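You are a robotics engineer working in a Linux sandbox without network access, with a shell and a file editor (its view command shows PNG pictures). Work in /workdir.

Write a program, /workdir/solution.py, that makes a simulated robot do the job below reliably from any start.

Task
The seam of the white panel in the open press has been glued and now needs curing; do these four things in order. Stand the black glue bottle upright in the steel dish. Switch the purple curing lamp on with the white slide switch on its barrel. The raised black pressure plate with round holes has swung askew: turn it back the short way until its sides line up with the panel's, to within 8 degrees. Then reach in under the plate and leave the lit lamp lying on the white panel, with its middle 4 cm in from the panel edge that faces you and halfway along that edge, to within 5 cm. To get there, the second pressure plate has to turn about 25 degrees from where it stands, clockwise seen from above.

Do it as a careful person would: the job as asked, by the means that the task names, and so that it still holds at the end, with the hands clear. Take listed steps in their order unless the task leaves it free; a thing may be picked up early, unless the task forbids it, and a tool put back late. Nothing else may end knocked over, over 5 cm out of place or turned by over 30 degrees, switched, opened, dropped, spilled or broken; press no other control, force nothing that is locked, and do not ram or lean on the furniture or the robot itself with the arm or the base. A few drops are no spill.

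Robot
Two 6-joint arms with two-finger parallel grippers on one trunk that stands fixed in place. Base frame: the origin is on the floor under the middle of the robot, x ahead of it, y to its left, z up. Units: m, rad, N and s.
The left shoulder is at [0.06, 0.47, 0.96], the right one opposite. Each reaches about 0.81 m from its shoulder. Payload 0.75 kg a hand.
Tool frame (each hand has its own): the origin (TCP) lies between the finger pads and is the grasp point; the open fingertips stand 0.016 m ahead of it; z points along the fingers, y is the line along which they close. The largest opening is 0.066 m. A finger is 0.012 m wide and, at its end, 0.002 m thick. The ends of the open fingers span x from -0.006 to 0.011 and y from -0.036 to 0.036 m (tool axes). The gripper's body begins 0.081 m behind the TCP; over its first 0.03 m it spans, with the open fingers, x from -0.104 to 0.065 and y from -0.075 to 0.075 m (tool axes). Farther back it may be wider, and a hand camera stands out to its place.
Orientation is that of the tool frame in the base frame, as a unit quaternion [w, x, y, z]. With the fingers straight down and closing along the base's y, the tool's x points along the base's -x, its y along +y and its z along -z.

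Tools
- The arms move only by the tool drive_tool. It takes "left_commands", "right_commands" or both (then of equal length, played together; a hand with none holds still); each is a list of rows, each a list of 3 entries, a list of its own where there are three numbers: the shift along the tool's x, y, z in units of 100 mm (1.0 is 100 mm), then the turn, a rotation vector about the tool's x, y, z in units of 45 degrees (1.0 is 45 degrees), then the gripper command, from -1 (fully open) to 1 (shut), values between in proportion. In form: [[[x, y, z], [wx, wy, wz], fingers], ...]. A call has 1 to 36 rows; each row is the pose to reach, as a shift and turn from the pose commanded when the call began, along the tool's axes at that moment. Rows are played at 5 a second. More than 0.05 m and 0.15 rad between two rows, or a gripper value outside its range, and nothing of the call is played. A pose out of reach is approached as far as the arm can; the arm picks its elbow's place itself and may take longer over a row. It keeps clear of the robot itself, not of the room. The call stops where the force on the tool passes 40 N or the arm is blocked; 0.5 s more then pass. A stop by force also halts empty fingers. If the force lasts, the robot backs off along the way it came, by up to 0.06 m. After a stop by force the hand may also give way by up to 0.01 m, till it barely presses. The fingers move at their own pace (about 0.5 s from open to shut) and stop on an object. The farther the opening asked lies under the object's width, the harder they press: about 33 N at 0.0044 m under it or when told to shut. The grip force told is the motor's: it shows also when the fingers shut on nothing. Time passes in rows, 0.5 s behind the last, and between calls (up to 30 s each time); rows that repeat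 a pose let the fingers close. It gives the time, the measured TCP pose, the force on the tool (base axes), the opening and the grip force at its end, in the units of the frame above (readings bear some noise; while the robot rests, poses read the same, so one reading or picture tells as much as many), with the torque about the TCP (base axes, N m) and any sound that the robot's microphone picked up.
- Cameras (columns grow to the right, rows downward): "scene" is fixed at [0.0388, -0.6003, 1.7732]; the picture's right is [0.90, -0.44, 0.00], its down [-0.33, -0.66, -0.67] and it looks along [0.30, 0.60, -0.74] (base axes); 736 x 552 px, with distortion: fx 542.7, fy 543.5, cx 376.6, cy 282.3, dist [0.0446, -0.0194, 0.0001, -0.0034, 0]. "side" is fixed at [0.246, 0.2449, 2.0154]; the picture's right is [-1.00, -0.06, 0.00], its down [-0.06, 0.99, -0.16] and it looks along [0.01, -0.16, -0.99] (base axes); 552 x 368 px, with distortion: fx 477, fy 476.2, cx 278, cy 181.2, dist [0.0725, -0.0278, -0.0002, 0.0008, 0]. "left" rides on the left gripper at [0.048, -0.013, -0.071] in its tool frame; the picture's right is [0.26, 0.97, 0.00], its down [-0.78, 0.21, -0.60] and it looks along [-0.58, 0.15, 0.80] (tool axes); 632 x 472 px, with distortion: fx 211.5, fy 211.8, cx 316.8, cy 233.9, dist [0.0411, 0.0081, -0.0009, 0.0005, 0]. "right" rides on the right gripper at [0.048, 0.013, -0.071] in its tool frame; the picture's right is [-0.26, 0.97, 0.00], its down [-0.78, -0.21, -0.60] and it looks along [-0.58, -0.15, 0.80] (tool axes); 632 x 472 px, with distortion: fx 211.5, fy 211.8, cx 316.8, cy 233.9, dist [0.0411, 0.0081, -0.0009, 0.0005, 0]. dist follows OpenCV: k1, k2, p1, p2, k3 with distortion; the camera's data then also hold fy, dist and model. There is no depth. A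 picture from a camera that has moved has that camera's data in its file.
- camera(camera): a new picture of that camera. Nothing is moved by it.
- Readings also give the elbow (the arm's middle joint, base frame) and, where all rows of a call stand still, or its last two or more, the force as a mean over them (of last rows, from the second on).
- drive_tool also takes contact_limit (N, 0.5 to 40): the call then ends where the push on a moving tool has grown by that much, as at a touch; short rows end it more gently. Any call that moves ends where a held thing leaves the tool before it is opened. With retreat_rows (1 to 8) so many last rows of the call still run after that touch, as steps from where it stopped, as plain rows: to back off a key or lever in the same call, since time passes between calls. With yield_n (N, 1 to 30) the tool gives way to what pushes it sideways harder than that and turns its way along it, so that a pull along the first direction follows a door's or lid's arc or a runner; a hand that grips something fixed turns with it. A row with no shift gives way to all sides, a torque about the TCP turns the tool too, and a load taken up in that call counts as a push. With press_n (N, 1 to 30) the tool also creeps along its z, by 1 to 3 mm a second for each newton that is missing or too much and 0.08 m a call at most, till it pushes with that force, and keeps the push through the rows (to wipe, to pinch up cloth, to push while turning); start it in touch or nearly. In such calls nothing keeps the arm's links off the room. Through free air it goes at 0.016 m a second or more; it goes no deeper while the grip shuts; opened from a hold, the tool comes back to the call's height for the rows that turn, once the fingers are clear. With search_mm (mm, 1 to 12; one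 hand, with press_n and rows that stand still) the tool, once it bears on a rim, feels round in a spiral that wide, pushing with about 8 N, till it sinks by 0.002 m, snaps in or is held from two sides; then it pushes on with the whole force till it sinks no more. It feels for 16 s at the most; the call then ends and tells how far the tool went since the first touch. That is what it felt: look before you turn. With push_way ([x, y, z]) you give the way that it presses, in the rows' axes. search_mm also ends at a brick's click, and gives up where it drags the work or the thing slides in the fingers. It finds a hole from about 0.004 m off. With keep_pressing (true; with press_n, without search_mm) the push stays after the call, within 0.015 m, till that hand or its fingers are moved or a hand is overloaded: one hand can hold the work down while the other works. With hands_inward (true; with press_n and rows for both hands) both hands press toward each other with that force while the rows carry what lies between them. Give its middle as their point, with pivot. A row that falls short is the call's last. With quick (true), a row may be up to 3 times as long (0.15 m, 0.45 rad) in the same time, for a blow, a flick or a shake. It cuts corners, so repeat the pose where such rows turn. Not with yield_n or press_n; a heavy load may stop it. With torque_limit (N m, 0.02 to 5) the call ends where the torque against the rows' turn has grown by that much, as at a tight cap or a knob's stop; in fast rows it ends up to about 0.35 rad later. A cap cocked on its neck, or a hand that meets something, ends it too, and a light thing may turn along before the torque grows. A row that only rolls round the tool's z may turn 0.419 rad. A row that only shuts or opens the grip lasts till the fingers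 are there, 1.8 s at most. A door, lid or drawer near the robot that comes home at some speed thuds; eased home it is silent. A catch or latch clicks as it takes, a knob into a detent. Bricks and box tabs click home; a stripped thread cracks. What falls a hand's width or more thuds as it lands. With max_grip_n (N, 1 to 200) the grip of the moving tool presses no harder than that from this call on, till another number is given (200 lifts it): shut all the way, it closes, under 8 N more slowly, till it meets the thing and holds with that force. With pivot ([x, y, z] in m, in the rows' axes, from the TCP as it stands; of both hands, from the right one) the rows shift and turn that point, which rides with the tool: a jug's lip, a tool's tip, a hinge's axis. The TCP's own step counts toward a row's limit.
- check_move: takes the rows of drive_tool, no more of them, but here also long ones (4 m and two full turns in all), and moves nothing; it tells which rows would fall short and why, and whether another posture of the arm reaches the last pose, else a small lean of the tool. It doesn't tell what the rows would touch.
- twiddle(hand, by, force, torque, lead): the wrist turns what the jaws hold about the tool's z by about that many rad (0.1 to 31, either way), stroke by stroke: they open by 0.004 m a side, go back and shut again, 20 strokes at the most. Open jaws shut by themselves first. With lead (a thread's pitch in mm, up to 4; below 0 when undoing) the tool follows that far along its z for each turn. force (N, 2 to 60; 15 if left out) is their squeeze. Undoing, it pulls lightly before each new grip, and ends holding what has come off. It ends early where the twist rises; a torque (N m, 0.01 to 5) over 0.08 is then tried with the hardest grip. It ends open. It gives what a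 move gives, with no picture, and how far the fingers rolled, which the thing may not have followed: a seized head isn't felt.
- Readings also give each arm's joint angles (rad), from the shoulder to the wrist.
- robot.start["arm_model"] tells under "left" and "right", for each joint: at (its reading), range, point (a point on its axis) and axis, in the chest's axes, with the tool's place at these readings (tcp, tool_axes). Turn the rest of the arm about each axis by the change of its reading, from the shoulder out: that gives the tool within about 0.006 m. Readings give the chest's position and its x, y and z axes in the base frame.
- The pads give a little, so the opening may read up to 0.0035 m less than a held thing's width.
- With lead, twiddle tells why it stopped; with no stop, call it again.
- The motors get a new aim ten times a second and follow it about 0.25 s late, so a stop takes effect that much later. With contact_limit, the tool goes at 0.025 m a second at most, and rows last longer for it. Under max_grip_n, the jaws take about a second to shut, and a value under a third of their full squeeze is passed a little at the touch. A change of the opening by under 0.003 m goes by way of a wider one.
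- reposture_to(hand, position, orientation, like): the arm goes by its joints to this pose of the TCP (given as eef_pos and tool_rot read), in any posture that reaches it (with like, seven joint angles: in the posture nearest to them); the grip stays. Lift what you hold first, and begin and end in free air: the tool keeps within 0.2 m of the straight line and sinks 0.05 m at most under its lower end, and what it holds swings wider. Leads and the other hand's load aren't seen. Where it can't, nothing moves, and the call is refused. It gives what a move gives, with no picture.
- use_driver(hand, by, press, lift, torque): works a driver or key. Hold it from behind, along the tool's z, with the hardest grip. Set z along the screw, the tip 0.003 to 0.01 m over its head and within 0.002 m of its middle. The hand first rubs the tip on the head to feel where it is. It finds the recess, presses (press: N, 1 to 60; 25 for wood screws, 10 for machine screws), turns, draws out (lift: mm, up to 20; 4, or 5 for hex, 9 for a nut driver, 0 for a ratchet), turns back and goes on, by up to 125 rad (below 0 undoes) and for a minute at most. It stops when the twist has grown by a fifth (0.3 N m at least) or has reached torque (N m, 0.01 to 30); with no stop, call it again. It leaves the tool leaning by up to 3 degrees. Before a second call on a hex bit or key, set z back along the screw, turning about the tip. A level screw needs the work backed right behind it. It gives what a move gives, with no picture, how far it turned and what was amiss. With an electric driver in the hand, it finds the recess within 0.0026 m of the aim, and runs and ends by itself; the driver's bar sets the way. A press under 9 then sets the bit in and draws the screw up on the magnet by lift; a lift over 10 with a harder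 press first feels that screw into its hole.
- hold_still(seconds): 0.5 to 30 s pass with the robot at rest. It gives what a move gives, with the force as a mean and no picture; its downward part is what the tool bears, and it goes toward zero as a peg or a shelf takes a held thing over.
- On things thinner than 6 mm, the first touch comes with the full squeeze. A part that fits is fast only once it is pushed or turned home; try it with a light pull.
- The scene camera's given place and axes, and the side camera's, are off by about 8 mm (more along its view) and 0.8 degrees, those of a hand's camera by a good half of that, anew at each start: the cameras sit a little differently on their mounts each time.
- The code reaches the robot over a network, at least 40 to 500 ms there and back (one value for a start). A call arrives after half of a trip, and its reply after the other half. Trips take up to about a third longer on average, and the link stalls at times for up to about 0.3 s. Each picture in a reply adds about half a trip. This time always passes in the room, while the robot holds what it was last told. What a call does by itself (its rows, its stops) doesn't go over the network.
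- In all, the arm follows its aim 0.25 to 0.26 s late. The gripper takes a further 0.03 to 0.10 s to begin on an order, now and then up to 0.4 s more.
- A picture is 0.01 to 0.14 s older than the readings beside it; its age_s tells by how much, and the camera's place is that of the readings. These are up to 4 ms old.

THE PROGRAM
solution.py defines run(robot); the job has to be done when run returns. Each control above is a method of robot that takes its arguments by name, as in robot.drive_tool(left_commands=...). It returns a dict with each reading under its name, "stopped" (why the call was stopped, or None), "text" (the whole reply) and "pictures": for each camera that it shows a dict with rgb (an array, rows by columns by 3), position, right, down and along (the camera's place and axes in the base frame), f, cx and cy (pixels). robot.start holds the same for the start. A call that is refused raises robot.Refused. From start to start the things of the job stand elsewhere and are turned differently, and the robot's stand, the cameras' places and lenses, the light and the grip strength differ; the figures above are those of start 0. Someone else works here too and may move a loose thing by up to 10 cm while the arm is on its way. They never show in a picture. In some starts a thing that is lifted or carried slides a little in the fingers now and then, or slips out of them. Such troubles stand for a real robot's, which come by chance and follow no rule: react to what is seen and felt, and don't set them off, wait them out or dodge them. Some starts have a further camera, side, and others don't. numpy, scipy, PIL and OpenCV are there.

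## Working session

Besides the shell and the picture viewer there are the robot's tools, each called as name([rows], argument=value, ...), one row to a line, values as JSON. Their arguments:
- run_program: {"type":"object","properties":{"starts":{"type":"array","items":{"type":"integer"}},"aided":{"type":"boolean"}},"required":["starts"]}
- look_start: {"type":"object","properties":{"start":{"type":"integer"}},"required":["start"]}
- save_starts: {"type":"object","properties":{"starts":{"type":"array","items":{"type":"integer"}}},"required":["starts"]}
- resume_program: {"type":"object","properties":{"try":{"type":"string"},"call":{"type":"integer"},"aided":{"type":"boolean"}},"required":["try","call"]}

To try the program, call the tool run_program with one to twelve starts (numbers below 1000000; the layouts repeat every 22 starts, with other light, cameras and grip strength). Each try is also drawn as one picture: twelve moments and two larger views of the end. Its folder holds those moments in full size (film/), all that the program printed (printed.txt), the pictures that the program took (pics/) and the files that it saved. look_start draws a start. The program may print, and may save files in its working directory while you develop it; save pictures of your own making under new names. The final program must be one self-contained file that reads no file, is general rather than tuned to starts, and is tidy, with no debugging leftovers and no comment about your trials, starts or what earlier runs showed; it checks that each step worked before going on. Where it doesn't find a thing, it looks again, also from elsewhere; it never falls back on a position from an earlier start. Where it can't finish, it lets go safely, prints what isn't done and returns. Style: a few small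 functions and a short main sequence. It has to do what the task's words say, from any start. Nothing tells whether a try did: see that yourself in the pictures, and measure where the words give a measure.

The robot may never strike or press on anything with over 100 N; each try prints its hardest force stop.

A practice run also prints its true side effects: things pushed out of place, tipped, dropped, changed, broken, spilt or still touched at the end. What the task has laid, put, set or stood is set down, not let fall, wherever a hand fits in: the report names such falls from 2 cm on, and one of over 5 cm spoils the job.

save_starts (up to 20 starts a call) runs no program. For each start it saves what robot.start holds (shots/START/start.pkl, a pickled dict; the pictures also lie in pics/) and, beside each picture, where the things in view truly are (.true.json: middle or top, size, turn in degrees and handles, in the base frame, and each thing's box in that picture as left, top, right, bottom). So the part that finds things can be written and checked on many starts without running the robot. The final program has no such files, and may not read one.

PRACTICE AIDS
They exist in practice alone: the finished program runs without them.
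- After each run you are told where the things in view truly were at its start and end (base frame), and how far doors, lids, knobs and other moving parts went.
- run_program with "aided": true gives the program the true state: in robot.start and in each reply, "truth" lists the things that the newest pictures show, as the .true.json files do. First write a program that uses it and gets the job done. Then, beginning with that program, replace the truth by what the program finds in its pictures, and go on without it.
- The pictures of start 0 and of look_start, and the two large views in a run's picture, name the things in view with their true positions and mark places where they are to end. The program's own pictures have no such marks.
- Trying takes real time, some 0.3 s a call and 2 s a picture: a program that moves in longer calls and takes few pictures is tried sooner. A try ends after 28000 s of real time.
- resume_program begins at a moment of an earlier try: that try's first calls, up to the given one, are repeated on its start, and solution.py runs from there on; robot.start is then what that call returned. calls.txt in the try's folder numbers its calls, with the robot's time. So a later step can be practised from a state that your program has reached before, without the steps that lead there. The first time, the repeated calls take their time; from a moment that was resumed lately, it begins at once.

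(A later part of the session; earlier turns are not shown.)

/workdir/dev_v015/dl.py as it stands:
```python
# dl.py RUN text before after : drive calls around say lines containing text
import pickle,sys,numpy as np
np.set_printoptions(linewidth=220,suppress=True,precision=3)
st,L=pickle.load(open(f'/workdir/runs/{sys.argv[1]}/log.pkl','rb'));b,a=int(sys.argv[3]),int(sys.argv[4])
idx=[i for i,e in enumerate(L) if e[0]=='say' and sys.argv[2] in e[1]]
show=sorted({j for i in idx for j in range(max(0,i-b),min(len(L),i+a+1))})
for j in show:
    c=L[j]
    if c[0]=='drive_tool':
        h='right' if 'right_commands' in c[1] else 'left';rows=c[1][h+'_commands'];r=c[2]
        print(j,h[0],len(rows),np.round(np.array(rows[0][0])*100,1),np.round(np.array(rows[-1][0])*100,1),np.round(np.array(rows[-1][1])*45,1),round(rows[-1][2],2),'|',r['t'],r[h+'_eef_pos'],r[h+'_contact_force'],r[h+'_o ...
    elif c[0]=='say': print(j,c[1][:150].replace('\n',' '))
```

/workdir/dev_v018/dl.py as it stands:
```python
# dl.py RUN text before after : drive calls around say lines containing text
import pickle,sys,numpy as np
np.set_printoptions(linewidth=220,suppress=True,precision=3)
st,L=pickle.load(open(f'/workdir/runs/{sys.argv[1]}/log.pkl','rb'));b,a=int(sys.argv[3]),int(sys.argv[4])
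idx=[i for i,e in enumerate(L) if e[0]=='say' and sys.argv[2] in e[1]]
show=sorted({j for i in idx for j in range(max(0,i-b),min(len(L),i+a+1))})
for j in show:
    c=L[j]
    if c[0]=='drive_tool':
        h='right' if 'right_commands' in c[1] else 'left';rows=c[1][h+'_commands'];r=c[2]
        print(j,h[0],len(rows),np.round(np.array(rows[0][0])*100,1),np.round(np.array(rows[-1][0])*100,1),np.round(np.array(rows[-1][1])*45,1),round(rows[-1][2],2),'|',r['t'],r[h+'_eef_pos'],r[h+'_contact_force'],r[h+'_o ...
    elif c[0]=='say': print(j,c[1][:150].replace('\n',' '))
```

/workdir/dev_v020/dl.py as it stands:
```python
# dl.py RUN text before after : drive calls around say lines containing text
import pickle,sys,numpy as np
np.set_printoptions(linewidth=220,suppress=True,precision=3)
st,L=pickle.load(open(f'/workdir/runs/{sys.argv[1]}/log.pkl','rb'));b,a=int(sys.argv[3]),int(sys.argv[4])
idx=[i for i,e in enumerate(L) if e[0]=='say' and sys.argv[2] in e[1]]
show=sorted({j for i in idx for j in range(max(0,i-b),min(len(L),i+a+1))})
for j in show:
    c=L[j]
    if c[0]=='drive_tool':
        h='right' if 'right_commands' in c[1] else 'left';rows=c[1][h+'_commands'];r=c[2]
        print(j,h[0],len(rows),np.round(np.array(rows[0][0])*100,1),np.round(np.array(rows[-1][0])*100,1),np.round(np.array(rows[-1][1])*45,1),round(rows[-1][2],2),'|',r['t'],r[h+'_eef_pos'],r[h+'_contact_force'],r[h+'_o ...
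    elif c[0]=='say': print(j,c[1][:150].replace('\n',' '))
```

run_program(starts=[29,31,35,42,32,37], aided=true)

```text
start 29: the program ran to its end; ended at 357 s after 185 calls; force stops 0; side effects: none; picture: runs/021_start29/film.png
truly, at the start (base frame, m): glue bottle middle [0.436, 0.089, 0.861], turned 43.0 degrees; kitting dish middle [0.39, 0.264, 0.821], turned 115.0 degrees; curing lamp switch middle [0.247, -0.154, 0.83], slid to 0.0 (shut 0.0, open 0.008); second pressure plate middle [0.504, -0.057, 1.109], turned to 25.0 degrees (shut 0.0, open 360.0); curing lamp middle [0.249, -0.146, 0.813], turned -103.0 degrees; finished cover panel middle [0.504, -0.057, 0.981], turned 0.0 degrees; lid middle [0.436, 0.089, 0.918], turned 43.0 degrees; second back lifting shoe middle [0.504, 0.083, 0.968], slid to -0.0 (shut 0.0, open 0.022)
truly, at the end (base frame, m): glue bottle middle [0.388, 0.261, 0.875], turned 54.0 degrees; kitting dish middle [0.389, 0.264, 0.821], turned 117.0 degrees; curing lamp switch middle [0.423, -0.056, 1.016], slid to 0.008 (shut 0.0, open 0.008); second pressure plate middle [0.504, -0.057, 1.109], turned to 3.0 degrees (shut 0.0, open 360.0); curing lamp middle [0.407, -0.056, 0.999], turned 0.0 degrees; finished cover panel middle [0.504, -0.057, 0.981], turned 0.0 degrees; lid middle [0.388, 0.261, 0.932], turned 54.0 degrees; second front lifting shoe middle [0.504, -0.197, 0.968], slid to -0.0 (shut 0.0, open 0.022); second left lifting shoe middle [0.364, -0.057, 0.968], slid to -0.0 (shut 0.0, open 0.022); second press ram middle [0.502, -0.057, 1.217], slid to 0.11 (shut -0.008, open 0.11); second back lifting shoe middle [0.504, 0.083, 0.968], slid to -0.0 (shut 0.0, open 0.022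); second turntable middle [0.504, -0.057, 0.944], turned to -0.0 degrees (shut 0.0, open 360.0)
truly, parts that move: curing lamp switch slides from 0 (shut) to 8 (open) mm: 0 at the start, 0 to 8 on the way, 8 at the end; second pressure plate turns from 0 (shut) to 360 (open) degrees: 25 at the start, 2.8 to 25 on the way, 3 at the end; second back lifting shoe slides from 0 (shut) to 22 (open) mm: -0 at the start, -0 to -0 on the way, -0 at the end; second left lifting shoe slides from 0 (shut) to 22 (open) mm: -0 at the start, -0 to -0 on the way, -0 at the end; second press ram slides from -8 (shut) to 110 (open) mm: 110 at the start, 110 to 110 on the way, 110 at the end; second turntable turns from 0 (shut) to 360 (open) degrees: 0 at the start, 0 to 0 on the way, -0 at the end; second front lifting shoe slides from 0 (shut) to 22 (open) mm: -0 at the start, -0 to -0 on the way, -0 at the end
Setback: the thing has been moved.

start 31: the program ran to its end; ended at 504 s after 300 calls; force stops 0; side effects: none; picture: runs/021_start31/film.png
truly, at the start (base frame, m): glue bottle middle [0.25, 0.035, 0.861], turned 86.0 degrees; kitting dish middle [0.354, 0.173, 0.821], turned -103.0 degrees; curing lamp switch middle [0.332, -0.181, 0.83], slid to 0.0 (shut 0.0, open 0.008); second pressure plate middle [0.504, -0.207, 1.109], turned to 25.0 degrees (shut 0.0, open 360.0); curing lamp middle [0.324, -0.18, 0.813], turned -6.0 degrees; finished cover panel middle [0.504, -0.207, 0.981], turned 0.0 degrees; second speed switch middle [0.54, 0.354, 1.227], turned to 90.0 degrees (shut 0.0, open 90.0); second front lifting shoe middle [0.504, -0.347, 0.968], slid to -0.0 (shut 0.0, open 0.022); second full-turn button middle [0.532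, 0.269, 1.223], slid to -0.0 (shut 0.0, open 0.004); second left lifting shoe middle [0.364, -0.207, 0.968], slid to -0.0 (shut 0.0, open 0.022); second press ram middle [0.502, -0.207, 1.217], slid to 0.11 (shut -0.008, open 0.11); second turntable middle [0.504, -0.207, 0.944], turned to 0.0 degrees (shut 0.0, open 360.0)
truly, at the end (base frame, m): glue bottle middle [0.354, 0.171, 0.875], turned 114.0 degrees; kitting dish middle [0.354, 0.173, 0.821], turned -103.0 degrees; curing lamp switch middle [0.423, -0.204, 1.016], slid to 0.008 (shut 0.0, open 0.008); second pressure plate middle [0.504, -0.207, 1.109], turned to 0.8 degrees (shut 0.0, open 360.0); curing lamp middle [0.407, -0.205, 0.999], turned 0.0 degrees; finished cover panel middle [0.504, -0.207, 0.981], turned 0.0 degrees; second left lifting shoe middle [0.364, -0.207, 0.968], slid to -0.0 (shut 0.0, open 0.022); second press ram middle [0.502, -0.207, 1.217], slid to 0.11 (shut -0.008, open 0.11); second speed switch middle [0.54, 0.354, 1.227], turned to 90.0 degrees (shut 0.0, open 90.0); second full-turn button middle [0.532, 0.269, 1.223], slid to -0.0 (shut 0.0, open 0.004); second front lifting shoe middle [0.504, -0.347, 0.968], slid to -0.0 (shut 0.0, open 0.022); lid middle [0.354, 0.171, 0.932], turned 114.0 degrees; second turntable middle [0.504, -0.207, 0.944], turned to -0.0 degrees (shut 0.0, open 360.0); second back lifting shoe middle [0.504, -0.067, 0.968], slid to -0.0 (shut 0.0, open 0.022)
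truly, parts that move: curing lamp switch slides from 0 (shut) to 8 (open) mm: 0 at the start, 0 to 8 on the way, 8 at the end; second pressure plate turns from 0 (shut) to 360 (open) degrees: 25 at the start, 0.7 to 25 on the way, 0.8 at the end; second speed switch turns from 0 (shut) to 90 (open) degrees: 90 at the start, 90 to 90 on the way, 90 at the end; second front lifting shoe slides from 0 (shut) to 22 (open) mm: -0 at the start, -0 to -0 on the way, -0 at the end; second full-turn button slides from 0 (shut) to 4 (open) mm: -0 at the start, -0 to -0 on the way, -0 at the end; second left lifting shoe slides from 0 (shut) to 22 (open) mm: -0 at the start, -0 to -0 on the way, -0 at the end; second press ram slides from -8 (shut) to 110 (open) mm: 110 at the start, 110 to 110 on the way, 110 at the end; second turntable turns from 0 (shut) to 360 (open) degrees: 0 at the start, 0 to 0 on the way, -0 at the end
Setback: the thing is not in front of the hand.
Setback: the thing has slipped from its grip.

start 35: the program ran to its end; ended at 455 s after 241 calls; force stops 0; side effects: none; picture: runs/021_start35/film.png
truly, at the start (base frame, m): glue bottle middle [0.438, -0.019, 0.861], turned 63.0 degrees; kitting dish middle [0.372, 0.203, 0.821], turned -14.0 degrees; curing lamp switch middle [0.357, -0.149, 0.83], slid to 0.0 (shut 0.0, open 0.008); second pressure plate middle [0.554, -0.157, 1.109], turned to 25.0 degrees (shut 0.0, open 360.0); curing lamp middle [0.363, -0.155, 0.813], turned 140.0 degrees; finished cover panel middle [0.554, -0.157, 0.981], turned 0.0 degrees; second zero button middle [0.582, 0.489, 1.223], slid to -0.0 (shut 0.0, open 0.004); second speed switch middle [0.59, 0.404, 1.227], turned to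 90.0 degrees (shut 0.0, open 90.0); second full-turn button middle [0.582, 0.319, 1.223], slid to -0.0 (shut 0.0, open 0.004); second front lifting shoe middle [0.554, -0.297, 0.968], slid to -0.0 (shut 0.0, open 0.022); second left lifting shoe middle [0.414, -0.157, 0.968], slid to -0.0 (shut 0.0, open 0.022); second press ram middle [0.552, -0.157, 1.217], slid to 0.11 (shut -0.008, open 0.11)
truly, at the end (base frame, m): glue bottle middle [0.375, 0.204, 0.875], turned 79.0 degrees; kitting dish middle [0.372, 0.203, 0.821], turned -14.0 degrees; curing lamp switch middle [0.472, -0.157, 1.016], slid to 0.008 (shut 0.0, open 0.008); second pressure plate middle [0.554, -0.157, 1.109], turned to -2.3 degrees (shut 0.0, open 360.0); curing lamp middle [0.456, -0.157, 0.999], turned 1.0 degrees; finished cover panel middle [0.554, -0.157, 0.981], turned 0.0 degrees; lid middle [0.375, 0.204, 0.932], turned 79.0 degrees; second left lifting shoe middle [0.414, -0.157, 0.968], slid to -0.0 (shut 0.0, open 0.022); second full-turn button middle [0.582, 0.319, 1.223], slid to -0.0 (shut 0.0, open 0.004); second speed switch middle [0.59, 0.404, 1.227], turned to 90.0 degrees (shut 0.0, open 90.0); second front lifting shoe middle [0.554, -0.297, 0.968], slid to -0.0 (shut 0.0, open 0.022); second zero button middle [0.582, 0.489, 1.223], slid to -0.0 (shut 0.0, open 0.004); second press ram middle [0.552, -0.157, 1.217], slid to 0.11 (shut -0.008, open 0.11); second turntable middle [0.554, -0.157, 0.944], turned to 0.0 degrees (shut 0.0, open 360.0)
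truly, parts that move: curing lamp switch slides from 0 (shut) to 8 (open) mm: 0 at the start, 0 to 8 on the way, 8 at the end; second pressure plate turns from 0 (shut) to 360 (open) degrees: 25 at the start, -2.3 to 25 on the way, -2.3 at the end; second zero button slides from 0 (shut) to 4 (open) mm: -0 at the start, -0 to -0 on the way, -0 at the end; second speed switch turns from 0 (shut) to 90 (open) degrees: 90 at the start, 90 to 90 on the way, 90 at the end; second full-turn button slides from 0 (shut) to 4 (open) mm: -0 at the start, -0 to -0 on the way, -0 at the end; second front lifting shoe slides from 0 (shut) to 22 (open) mm: -0 at the start, -0 to -0 on the way, -0 at the end; second left lifting shoe slides from 0 (shut) to 22 (open) mm: -0 at the start, -0 to -0 on the way, -0 at the end; second press ram slides from -8 (shut) to 110 (open) mm: 110 at the start, 110 to 110 on the way, 110 at the end

start 42: the program ran to its end; ended at 358 s after 205 calls; force stops 0; side effects: none; picture: runs/021_start42/film.png
truly, at the start (base frame, m): glue bottle middle [0.425, 0.029, 0.861], turned 38.0 degrees; kitting dish middle [0.456, 0.178, 0.821], turned 90.0 degrees; curing lamp switch middle [0.285, -0.088, 0.83], slid to 0.0 (shut 0.0, open 0.008); second pressure plate middle [0.504, -0.107, 1.109], turned to 25.0 degrees (shut 0.0, open 360.0); curing lamp middle [0.29, -0.081, 0.813], turned -122.0 degrees; finished cover panel middle [0.504, -0.107, 0.981], turned 0.0 degrees; second speed switch middle [0.54, 0.454, 1.227], turned to 90.0 degrees (shut 0.0, open 90.0); second full-turn button middle [0.532, 0.369, 1.223], slid to -0.0 (shut 0.0, open 0.004); second front lifting shoe middle [0.504, -0.247, 0.968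], slid to -0.0 (shut 0.0, open 0.022); second left lifting shoe middle [0.364, -0.107, 0.968], slid to -0.0 (shut 0.0, open 0.022); second press ram middle [0.502, -0.107, 1.217], slid to 0.11 (shut -0.008, open 0.11)
truly, at the end (base frame, m): glue bottle middle [0.454, 0.18, 0.875], turned 48.0 degrees; kitting dish middle [0.456, 0.178, 0.821], turned 90.0 degrees; curing lamp switch middle [0.423, -0.105, 1.016], slid to 0.008 (shut 0.0, open 0.008); second pressure plate middle [0.504, -0.107, 1.109], turned to -0.4 degrees (shut 0.0, open 360.0); curing lamp middle [0.407, -0.105, 0.999], turned 0.0 degrees; finished cover panel middle [0.504, -0.107, 0.981], turned 0.0 degrees; second full-turn button middle [0.532, 0.369, 1.223], slid to -0.0 (shut 0.0, open 0.004); second speed switch middle [0.54, 0.454, 1.227], turned to 90.0 degrees (shut 0.0, open 90.0); second front lifting shoe middle [0.504, -0.247, 0.968], slid to -0.0 (shut 0.0, open 0.022); second left lifting shoe middle [0.364, -0.107, 0.968], slid to -0.0 (shut 0.0, open 0.022); lid middle [0.454, 0.18, 0.932], turned 48.0 degrees; second press ram middle [0.502, -0.107, 1.217], slid to 0.11 (shut -0.008, open 0.11); second turntable middle [0.504, -0.107, 0.944], turned to -0.0 degrees (shut 0.0, open 360.0); second back lifting shoe middle [0.504, 0.033, 0.968], slid to -0.0 (shut 0.0, open 0.022)
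truly, parts that move: curing lamp switch slides from 0 (shut) to 8 (open) mm: 0 at the start, 0 to 8 on the way, 8 at the end; second pressure plate turns from 0 (shut) to 360 (open) degrees: 25 at the start, -0.4 to 25 on the way, -0.4 at the end; second speed switch turns from 0 (shut) to 90 (open) degrees: 90 at the start, 90 to 90 on the way, 90 at the end; second full-turn button slides from 0 (shut) to 4 (open) mm: -0 at the start, -0 to -0 on the way, -0 at the end; second front lifting shoe slides from 0 (shut) to 22 (open) mm: -0 at the start, -0 to -0 on the way, -0 at the end; second left lifting shoe slides from 0 (shut) to 22 (open) mm: -0 at the start, -0 to -0 on the way, -0 at the end; second press ram slides from -8 (shut) to 110 (open) mm: 110 at the start, 110 to 110 on the way, 110 at the end; second back lifting shoe slides from 0 (shut) to 22 (open) mm: -0 at the start, -0 to -0 on the way, -0 at the end

start 32: the program ran to its end; ended at 316 s after 196 calls; force stops 0; side effects: none; picture: runs/021_start32/film.png
truly, at the start (base frame, m): glue bottle middle [0.316, 0.072, 0.861], turned -59.0 degrees; kitting dish middle [0.428, 0.228, 0.821], turned 101.0 degrees; curing lamp switch middle [0.242, -0.024, 0.83], slid to 0.0 (shut 0.0, open 0.008); second pressure plate middle [0.504, -0.007, 1.109], turned to 25.0 degrees (shut 0.0, open 360.0); curing lamp middle [0.241, -0.032, 0.813], turned 82.0 degrees; finished cover panel middle [0.504, -0.007, 0.981], turned 0.0 degrees; second front lifting shoe middle [0.504, -0.147, 0.968], slid to -0.0 (shut 0.0, open 0.022); second back lifting shoe middle [0.504, 0.133, 0.968], slid to -0.0 (shut 0.0, open 0.022)
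truly, at the end (base frame, m): glue bottle middle [0.431, 0.229, 0.875], turned -56.0 degrees; kitting dish middle [0.428, 0.228, 0.821], turned 101.0 degrees; curing lamp switch middle [0.428, -0.006, 1.016], slid to 0.008 (shut 0.0, open 0.008); second pressure plate middle [0.504, -0.007, 1.109], turned to 0.8 degrees (shut 0.0, open 360.0); curing lamp middle [0.412, -0.006, 0.999], turned 0.0 degrees; finished cover panel middle [0.504, -0.007, 0.981], turned 0.0 degrees; lid middle [0.431, 0.229, 0.932], turned -56.0 degrees; second front lifting shoe middle [0.504, -0.147, 0.968], slid to -0.0 (shut 0.0, open 0.022); second back lifting shoe middle [0.504, 0.133, 0.968], slid to -0.0 (shut 0.0, open 0.022); second left lifting shoe middle [0.364, -0.007, 0.968], slid to -0.0 (shut 0.0, open 0.022); second press ram middle [0.502, -0.007, 1.217], slid to 0.11 (shut -0.008, open 0.11)
truly, parts that move: curing lamp switch slides from 0 (shut) to 8 (open) mm: 0 at the start, 0 to 8 on the way, 8 at the end; second pressure plate turns from 0 (shut) to 360 (open) degrees: 25 at the start, 0.8 to 25 on the way, 0.8 at the end; second front lifting shoe slides from 0 (shut) to 22 (open) mm: -0 at the start, -0 to -0 on the way, -0 at the end; second back lifting shoe slides from 0 (shut) to 22 (open) mm: -0 at the start, -0 to -0 on the way, -0 at the end; second left lifting shoe slides from 0 (shut) to 22 (open) mm: -0 at the start, -0 to -0 on the way, -0 at the end; second press ram slides from -8 (shut) to 110 (open) mm: 110 at the start, 110 to 110 on the way, 110 at the end; second turntable turns from 0 (shut) to 360 (open) degrees: 0 at the start, 0 to 0 on the way, -0 at the end

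start 37: the program ran to its end; ended at 369 s after 219 calls; force stops 0; side effects: none; picture: runs/021_start37/film.png
truly, at the start (base frame, m): glue bottle middle [0.247, 0.172, 0.861], turned -144.0 degrees; kitting dish middle [0.416, 0.306, 0.821], turned 103.0 degrees; curing lamp switch middle [0.304, -0.088, 0.83], slid to 0.0 (shut 0.0, open 0.008); second pressure plate middle [0.504, -0.007, 1.109], turned to 25.0 degrees (shut 0.0, open 360.0); curing lamp middle [0.31, -0.093, 0.813], turned 140.0 degrees; finished cover panel middle [0.504, -0.007, 0.981], turned 0.0 degrees; lid middle [0.247, 0.172, 0.918], turned -144.0 degrees; second front lifting shoe middle [0.504, -0.147, 0.968], slid to -0.0 (shut 0.0, open 0.022); second back lifting shoe middle [0.504, 0.133, 0.968], slid to -0.0 (shut 0.0, open 0.022)
truly, at the end (base frame, m): glue bottle middle [0.418, 0.303, 0.875], turned -96.0 degrees; kitting dish middle [0.416, 0.306, 0.821], turned 103.0 degrees; curing lamp switch middle [0.423, -0.006, 1.016], slid to 0.008 (shut 0.0, open 0.008); second pressure plate middle [0.504, -0.007, 1.109], turned to -1.0 degrees (shut 0.0, open 360.0); curing lamp middle [0.407, -0.006, 0.999], turned 0.0 degrees; finished cover panel middle [0.504, -0.007, 0.981], turned 0.0 degrees; lid middle [0.418, 0.303, 0.932], turned -96.0 degrees; second front lifting shoe middle [0.504, -0.147, 0.968], slid to -0.0 (shut 0.0, open 0.022); second back lifting shoe middle [0.504, 0.133, 0.968], slid to -0.0 (shut 0.0, open 0.022); second left lifting shoe middle [0.364, -0.007, 0.968], slid to -0.0 (shut 0.0, open 0.022); second press ram middle [0.502, -0.007, 1.217], slid to 0.11 (shut -0.008, open 0.11)
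truly, parts that move: curing lamp switch slides from 0 (shut) to 8 (open) mm: 0 at the start, 0 to 8 on the way, 8 at the end; second pressure plate turns from 0 (shut) to 360 (open) degrees: 25 at the start, -1 to 25 on the way, -1 at the end; second front lifting shoe slides from 0 (shut) to 22 (open) mm: -0 at the start, -0 to -0 on the way, -0 at the end; second back lifting shoe slides from 0 (shut) to 22 (open) mm: -0 at the start, -0 to -0 on the way, -0 at the end; second left lifting shoe slides from 0 (shut) to 22 (open) mm: -0 at the start, -0 to -0 on the way, -0 at the end; second press ram slides from -8 (shut) to 110 (open) mm: 110 at the start, 110 to 110 on the way, 110 at the end; second turntable turns from 0 (shut) to 360 (open) degrees: 0 at the start, 0 to 0 on the way, 0 at the end; second right lifting shoe slides from 0 (shut) to 22 (open) mm: -0 at the start, -0 to -0 on the way, -0 at the end
Setback: the fingers missed the switch.
```

```bash
cd /workdir/dev && python ev.py 021_; python dl.py 021_start31 "not in front" 24 2 | cut -c1-200; echo; python dl.py 021_start31 "slipped from" 22 30 | cut -c1-200; echo; python dl.py 021_start37 "missed the switch" 30 2 | cut -c1-200
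```

```text
021_start29 35 F28 4:bottle[-10, 13, 3] dn3.1/14 14:lamp[40, -39, 2] sw0.08 dn0.6/27 sw0.94 sw0.94 dn1.5/14 dn-0.1/10 | big 
021_start31 60 F30 dn2.8/14 dn-1.2/13 sw0.08 dn0.2/27 sw0.93 sw0.93 dn-0.7/13 sw0.86 sw0.86 sw0.86 dn-0.1/9 dn0.5/13 | big 
021_start32 33 F36 dn1./14 sw0.08 dn0.2/25 sw0.92 sw0.92 dn0.3/22 dn0.5/13 | big 
021_start35 40 F22 dn0.4/10 sw0.08 dn-0.7/18 sw0.07 dn-0.9/17 sw0.95 dn-1.5/13 dn-0.4/10 | big 20:9.9/131/0.83 37:9.1/75/0.93
021_start37 39 F29 dn1./19 sw0.17 17:lamp[23, -81, 0] sw0.09 dn-1.9/20 sw0.98 sw0.98 dn1.3/11 dn1.3/10 | big 
021_start42 34 F24 dn2.4/14 sw0.09 dn-3.4/17 sw0.9 sw0.9 dn0.9/12 dn0.9/18 | big 
191 route 0.02 6
192 plan right 18 [-0.221  0.03   0.822] [ -6.  75. 180.] to [-0.23 -0.25  0.8 ] 100
193 r 4 [ 0.  0. -0.] [ 0.  0. -0.] [-0. -0.  0.] -0.45 | 106.2 [0.2707, -0.2744, 1.0105] [2.7, 2.3, 0.5] 0.048 [ 0.641 -0.485  2.264  0.19   0.956 -0.508] None
194 route 0.029 3
195 r 20 [-3.9 -0.1  8. ] [-10.2  73.9 111.7] [-11.2  13.3 -77.5] -0.45 | 111.0 [0.2354, -0.1935, 0.9115] [-5.1, -11.3, -0.3] 0.048 [ 1.016 -0.068  2.18  -0.023  0.873 -1.395] None
198 look 13 r [-0.269  0.014  0.913] [ 55.  81. -82.] d 1.3 0.3 91 0.58
199     lamp [145, 105]
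200   seen lamp [-0.181  0.028  0.802] -5.4 1.0
201     dish 0.44 [-0.25, 0.2] 0.26
202     bottle 1 []
203     plate 0 24.4
204 roll 0 0 0.07
205 r 12 [ 2.1 -2.5  4.9] [ 16.5 -28.5  52. ] [ -4.6  12.4 -38.5] -0.45 | 114.8 [0.272, -0.1769, 0.8665] [-5.6, -10.9, 2.4] 0.048 [ 1.079  0.154  2.094 -0.337  0.819 -1.784] None
208 look 14 r [-0.232  0.03   0.867] [ -5.  75. 180.] d 0.0 0.0 21 0.66
209     lamp [131, 126]
210     lamp [138, 135, 135, 130, 126, 126, 126, 126]
211     lamp []
212     dish 0.18 [-0.21, 0.05] 0.48
213     bottle 1 []
214     plate 0 24.4
215 PRINT Setback: the thing is not in front of the hand.
216 r 4 [0. 0. 0.] [0. 0. 0.] [-0.  0. -0.] -1.0 | 117.7 [0.2725, -0.175, 0.8666] [-3.2, -5.0, 2.0] 0.066 [ 1.082  0.157  2.093 -0.344  0.813 -1.782] None
217 r 15 [-7.1  7.2 -5.8] [-60.7  13.6 -73.1] [ 2.  39.9 -3.6] -1.0 | 121.4 [0.1941, -0.1816, 0.9146] [0.2, 12.2, -5.2] 0.066 [ 1.672  0.101  2.307 -1.07   1.194 -0.831] None

450 r 5 [-6.7  0.6 -4.6] [-9.4 -0.8 19.9] [-0.3  0.8  0.2] -0.45 | 267.9 [0.2627, -0.0911, 0.8304] [9.5, 24.8, -6.8] 0.048 [ 1.246  0.937  1.056 -0.386  1.876  2.644] None
451 r 1 [-2.7  0.1 -4.5] [-2.7  0.1 -4.5] [-0.9  0.5  0.3] -0.45 | 268.7 [0.2638, -0.091, 0.8349] [8.2, 24.1, -7.0] 0.048 [ 1.246  0.922  1.063 -0.389  1.871  2.648] None
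452 settle 2 1.1 [ 1. 18. 10.  3.  6.  1.]
453 r 3 [-0.3  0.4  7.6] [-0.2 -0.4 22.8] [ 0.   0.1 -0.1] -0.45 | 270.0 [0.2659, -0.1065, 0.8202] [7.0, 21.7, -7.4] 0.048 [ 1.236  0.892  1.178 -0.393  1.782  2.669] None
454 settle 1 1.0 [ 2. 18. 10.  3.  6.  1.]
455 r 4 [ 0. -0.  0.] [ 0. -0.  0.] [-0.  0.  0.] 1.0 | 271.6 [0.2663, -0.1071, 0.8206] [6.1, 20.4, -0.7] 0.0255 [ 1.236  0.887  1.187 -0.393  1.775  2.669] None
456 grip 0.0255
457 r 1 [-7.8 -0.7 -6.4] [-7.8 -0.7 -6.4] [ 0.3 -0.5 -0.1] 1.0 | 272.5 [0.2651, -0.1088, 0.8254] [2.0, 5.2, -9.8] 0.0255 [ 1.236  0.88   1.187 -0.393  1.794  2.669] None
460 look 30 r [-0.24   0.095  0.825] [-80.  44.   0.] d 0.4 0.1 37 0.73
461 hand [98.9, 98.9] [1.5, -0.4, -1.6, 0.2, -0.2, -0.3]
462     dish 0.21 [-0.12, -0.35] 0.27
463     bottle 1 []
464     plate 0 1.2
465 route 0.029 7
466 r 4 [-1.2  2.4 -2.7] [-18.4  14.5 -15.2] [-10.2   1.5 -10.1] 1.0 | 275.1 [0.2788, -0.1067, 0.8524] [7.7, 20.8, -7.7] 0.0255 [ 1.258  0.77   1.29  -0.508  1.698  2.487] None
467 r 4 [-5.5  3.  -3.4] [  4.8  15.8 -30.1] [-10.8   1.3  -8.9] 1.0 | 276.5 [0.2816, -0.0817, 0.8679] [0.9, 4.8, -7.6] 0.0255 [ 1.311  0.728  1.304 -0.609  1.614  2.342] None
468 r 4 [ 3.1  4.3 -6.7] [ 13.1  16.4 -29.2] [-10.1  -0.1  -9.2] 1.0 | 278.1 [0.2767, -0.0486, 0.8824] [0.3, 2.1, -7.2] 0.0 [ 1.374  0.71   1.292 -0.705  1.538  2.211] None
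471 look 31 r [-0.228  0.155  0.881] [-37.  46.   3.] d 0.9 0.2 95 0.72
472 PRINT Setback: the thing has slipped from its grip.
473 r 3 [ 0.  0. -0.] [ 0.  0. -0.] [ 0. -0.  0.] 1.0 | 279.3 [0.2767, -0.0481, 0.8828] [-2.0, -9.9, -0.9] 0.0 [ 1.374  0.71   1.292 -0.705  1.536  2.21 ] STOP
474 STOPPED t: 279.3 left_eef_pos: [0.263, 0.3548, 1.1576] left_tool_rot: [0.071, 0.267, 0.961, -0.029] left_contact_force: [-0.2, 0.4, -0.1] left_mean fo
475 r 4 [0. 0. 0.] [0. 0. 0.] [-0.  0. -0.] -0.45 | 281.4 [0.2767, -0.0481, 0.8829] [-0.6, -0.6, -0.4] 0.0477 [ 1.374  0.71   1.29  -0.705  1.538  2.21 ] None
476 r 4 [0. 0. 0.] [0. 0. 0.] [-0.  0. -0.] -1.0 | 283.0 [0.2769, -0.048, 0.8832] [-2.3, -8.3, -0.4] 0.0657 [ 1.374  0.71   1.29  -0.705  1.538  2.21 ] None
477 r 3 [ -7.5   2.8 -15.6] [-17.5   3.2 -49.4] [1.8 5.  0.2] -1.0 | 284.4 [0.2614, -0.0367, 0.9145] [0.4, -1.8, -7.6] 0.0657 [ 1.381  0.696  1.168 -0.618  1.649  2.122] None
480 look 32 r [-0.243  0.167  0.913] [-41.  50.  -0.] d 0.4 0.1 218 0.88
481     lamp []
482     lamp [116, 116, 114, 114, 98, 97, 93, 90]
483   seen lamp [-0.191  0.123  0.8  ] -0.9 1.0
484     dish 0.37 [-0.05, 0.06] 0.31
485     bottle 1 []
486     plate 60 -0.3
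487   seen plate [0. 0. 0.] -0.3 1.0
488 roll 1.0 1.0 nan
489 r 1 [  4.6  -2.4 -10.2] [  4.6  -2.4 -10.2] [-0.4  0.2  0.1] -1.0 | 286.6 [0.2515, -0.0322, 0.9217] [0.8, -1.5, -6.7] 0.0657 [ 1.4    0.695  1.143 -0.613  1.676  2.121] None
492 look 33 r [-0.253  0.172  0.92 ] [-40.  50.  -0.] d 0.6 0.1 240 0.96
493     lamp [102, 51]
494   seen lamp [-0.191  0.122  0.8  ] -0.8 1.0
495     dish 0.37 [-0.06, -0.16] 0.36
496     bottle 1 []
497     plate 60 -0.8
498   seen plate [0. 0. 0.] -0.8 1.0
499 roll 1.0 1.0 nan
500 route 0.029 6
501 plan right 8 [-0.209  0.123  0.82 ] [ -1.  80. 180.] to [-0.203  0.092  0.811] -140
502 r 4 [-0. -0. -0.] [-0. -0. -0.] [0. 0. 0.] -0.15 | 292.4 [0.2499, -0.0312, 0.9233] [0.9, 5.9, -4.1] 0.0375 [ 1.403  0.693  1.141 -0.611  1.676  2.124] None

216 r 14 [ 0.7 -1.3  8.7] [-17.2  14.5 104.7] [ 18.7   7.1 -51.4] -1.0 | 115.6 [0.2664, -0.1413, 0.9163] [-6.1, -11.2, -0.1] 0.066 [ 1.187  0.023  2.136 -0.555  0.703 -0.271] None
219 look 15 r [-0.245 -0.12   0.923] [ 26.  59. -84.] d 1.5 0.2 130 0.8
220     lamp [151, 105]
221   seen lamp [-0.195 -0.086  0.801] 139.5 1.0
222     dish 0.5 [-0.09, 0.31] 0.74
223     bottle 1 [39]
224     plate 0 24.7
225 roll 0 0 0.09
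226 r 9 [-1.2 -3.5  6.9] [-17.1 -23.8  59.6] [  8.4   6.2 -30.8] -1.0 | 118.8 [0.3096, -0.1097, 0.876] [-4.2, -12.2, 2.1] 0.066 [ 1.196  0.257  2.053 -0.972  0.654 -0.41 ] None
229 look 16 r [-0.207 -0.085  0.882] [  19.   50. -121.] d 0.3 0.2 102 0.72
230     lamp [163, 102]
231   seen lamp [-0.195 -0.086  0.801] 139.7 1.0
232     dish 0.41 [-0.04, -0.02] 0.19
233     bottle 1 []
234     plate 0 24.7
235 roll 0 0 0.17
236 switch 0.17
237 r 4 [0. 0. 0.] [0. 0. 0.] [-0. -0. -0.] 1.0 | 121.3 [0.3102, -0.1081, 0.8766] [-2.8, -6.1, 3.0] 0.0 [ 1.197  0.258  2.051 -0.983  0.653 -0.41 ] None
238 r 4 [-0.1  8.   4. ] [-6.1 18.9 17.8] [-0.9  0.4  0.9] 1.0 | 122.8 [0.3094, -0.1095, 0.8556] [0.3, 4.0, 5.9] 0.0 [ 1.197  0.305  2.065 -1.037  0.623 -0.312] None
239 r 1 [-1.3  0.1  0.8] [-1.3  0.1  0.8] [ 0.4  0.1 -0.5] 1.0 | 123.6 [0.3092, -0.1087, 0.8544] [1.7, 3.5, 4.2] 0.0 [ 1.199  0.309  2.066 -1.056  0.621 -0.295] None
240 settle 2 1.0 [ 2. 11.  7.  3.  4.  6.]
241 r 1 [-1.5  2.4  2.8] [-1.5  2.4  2.8] [-0.   0.1 -0.4] 1.0 | 124.4 [0.3081, -0.1081, 0.8493] [0.7, -2.9, 4.4] 0.0 [ 1.204  0.323  2.068 -1.073  0.62  -0.283] None
242 r 1 [1.3 1.5 4.4] [1.3 1.5 4.4] [0.1 0.1 0.6] 1.0 | 125.3 [0.3098, -0.1081, 0.8466] [-0.1, 4.1, 5.1] 0.0 [ 1.201  0.332  2.068 -1.093  0.614 -0.255] None
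243 r 1 [-1.   2.8  2.6] [-1.   2.8  2.6] [-0.1 -0.1 -0.1] 1.0 | 126.1 [0.3098, -0.1094, 0.843] [1.3, 3.6, 5.8] 0.0 [ 1.201  0.34   2.073 -1.108  0.611 -0.232] None
244 r 1 [-1.7  1.8  3. ] [-1.7  1.8  3. ] [ 0.  -0.2 -0.3] 1.0 | 127.0 [0.3094, -0.1091, 0.8384] [0.9, 4.1, 5.6] 0.0 [ 1.201  0.351  2.073 -1.121  0.604 -0.225] None
245 r 1 [-1.   2.1  3.1] [-1.   2.1  3.1] [0.1 0.  0.2] 1.0 | 127.8 [0.3097, -0.109, 0.8353] [1.1, 3.9, 5.2] 0.0 [ 1.201  0.358  2.08  -1.147  0.595 -0.19 ] None
246 PRINT Setback: the fingers missed the switch.
247 r 5 [ 1.  -4.5 -8.6] [  0.9  -2.4 -47.2] [ 0.5 -0.4 -0.2] 1.0 | 129.4 [0.2836, -0.1163, 0.8607] [6.7, 12.6, -7.3] 0.0 [ 1.258  0.255  2.122 -1.026  0.654 -0.286] None
248 r 4 [-0.  0.  0.] [-0.  0.  0.] [ 0.  0. -0.] -1.0 | 131.3 [0.283, -0.1184, 0.8611] [4.2, 7.1, -6.9] 0.066 [ 1.262  0.253  2.126 -1.026  0.663 -0.286] None
```

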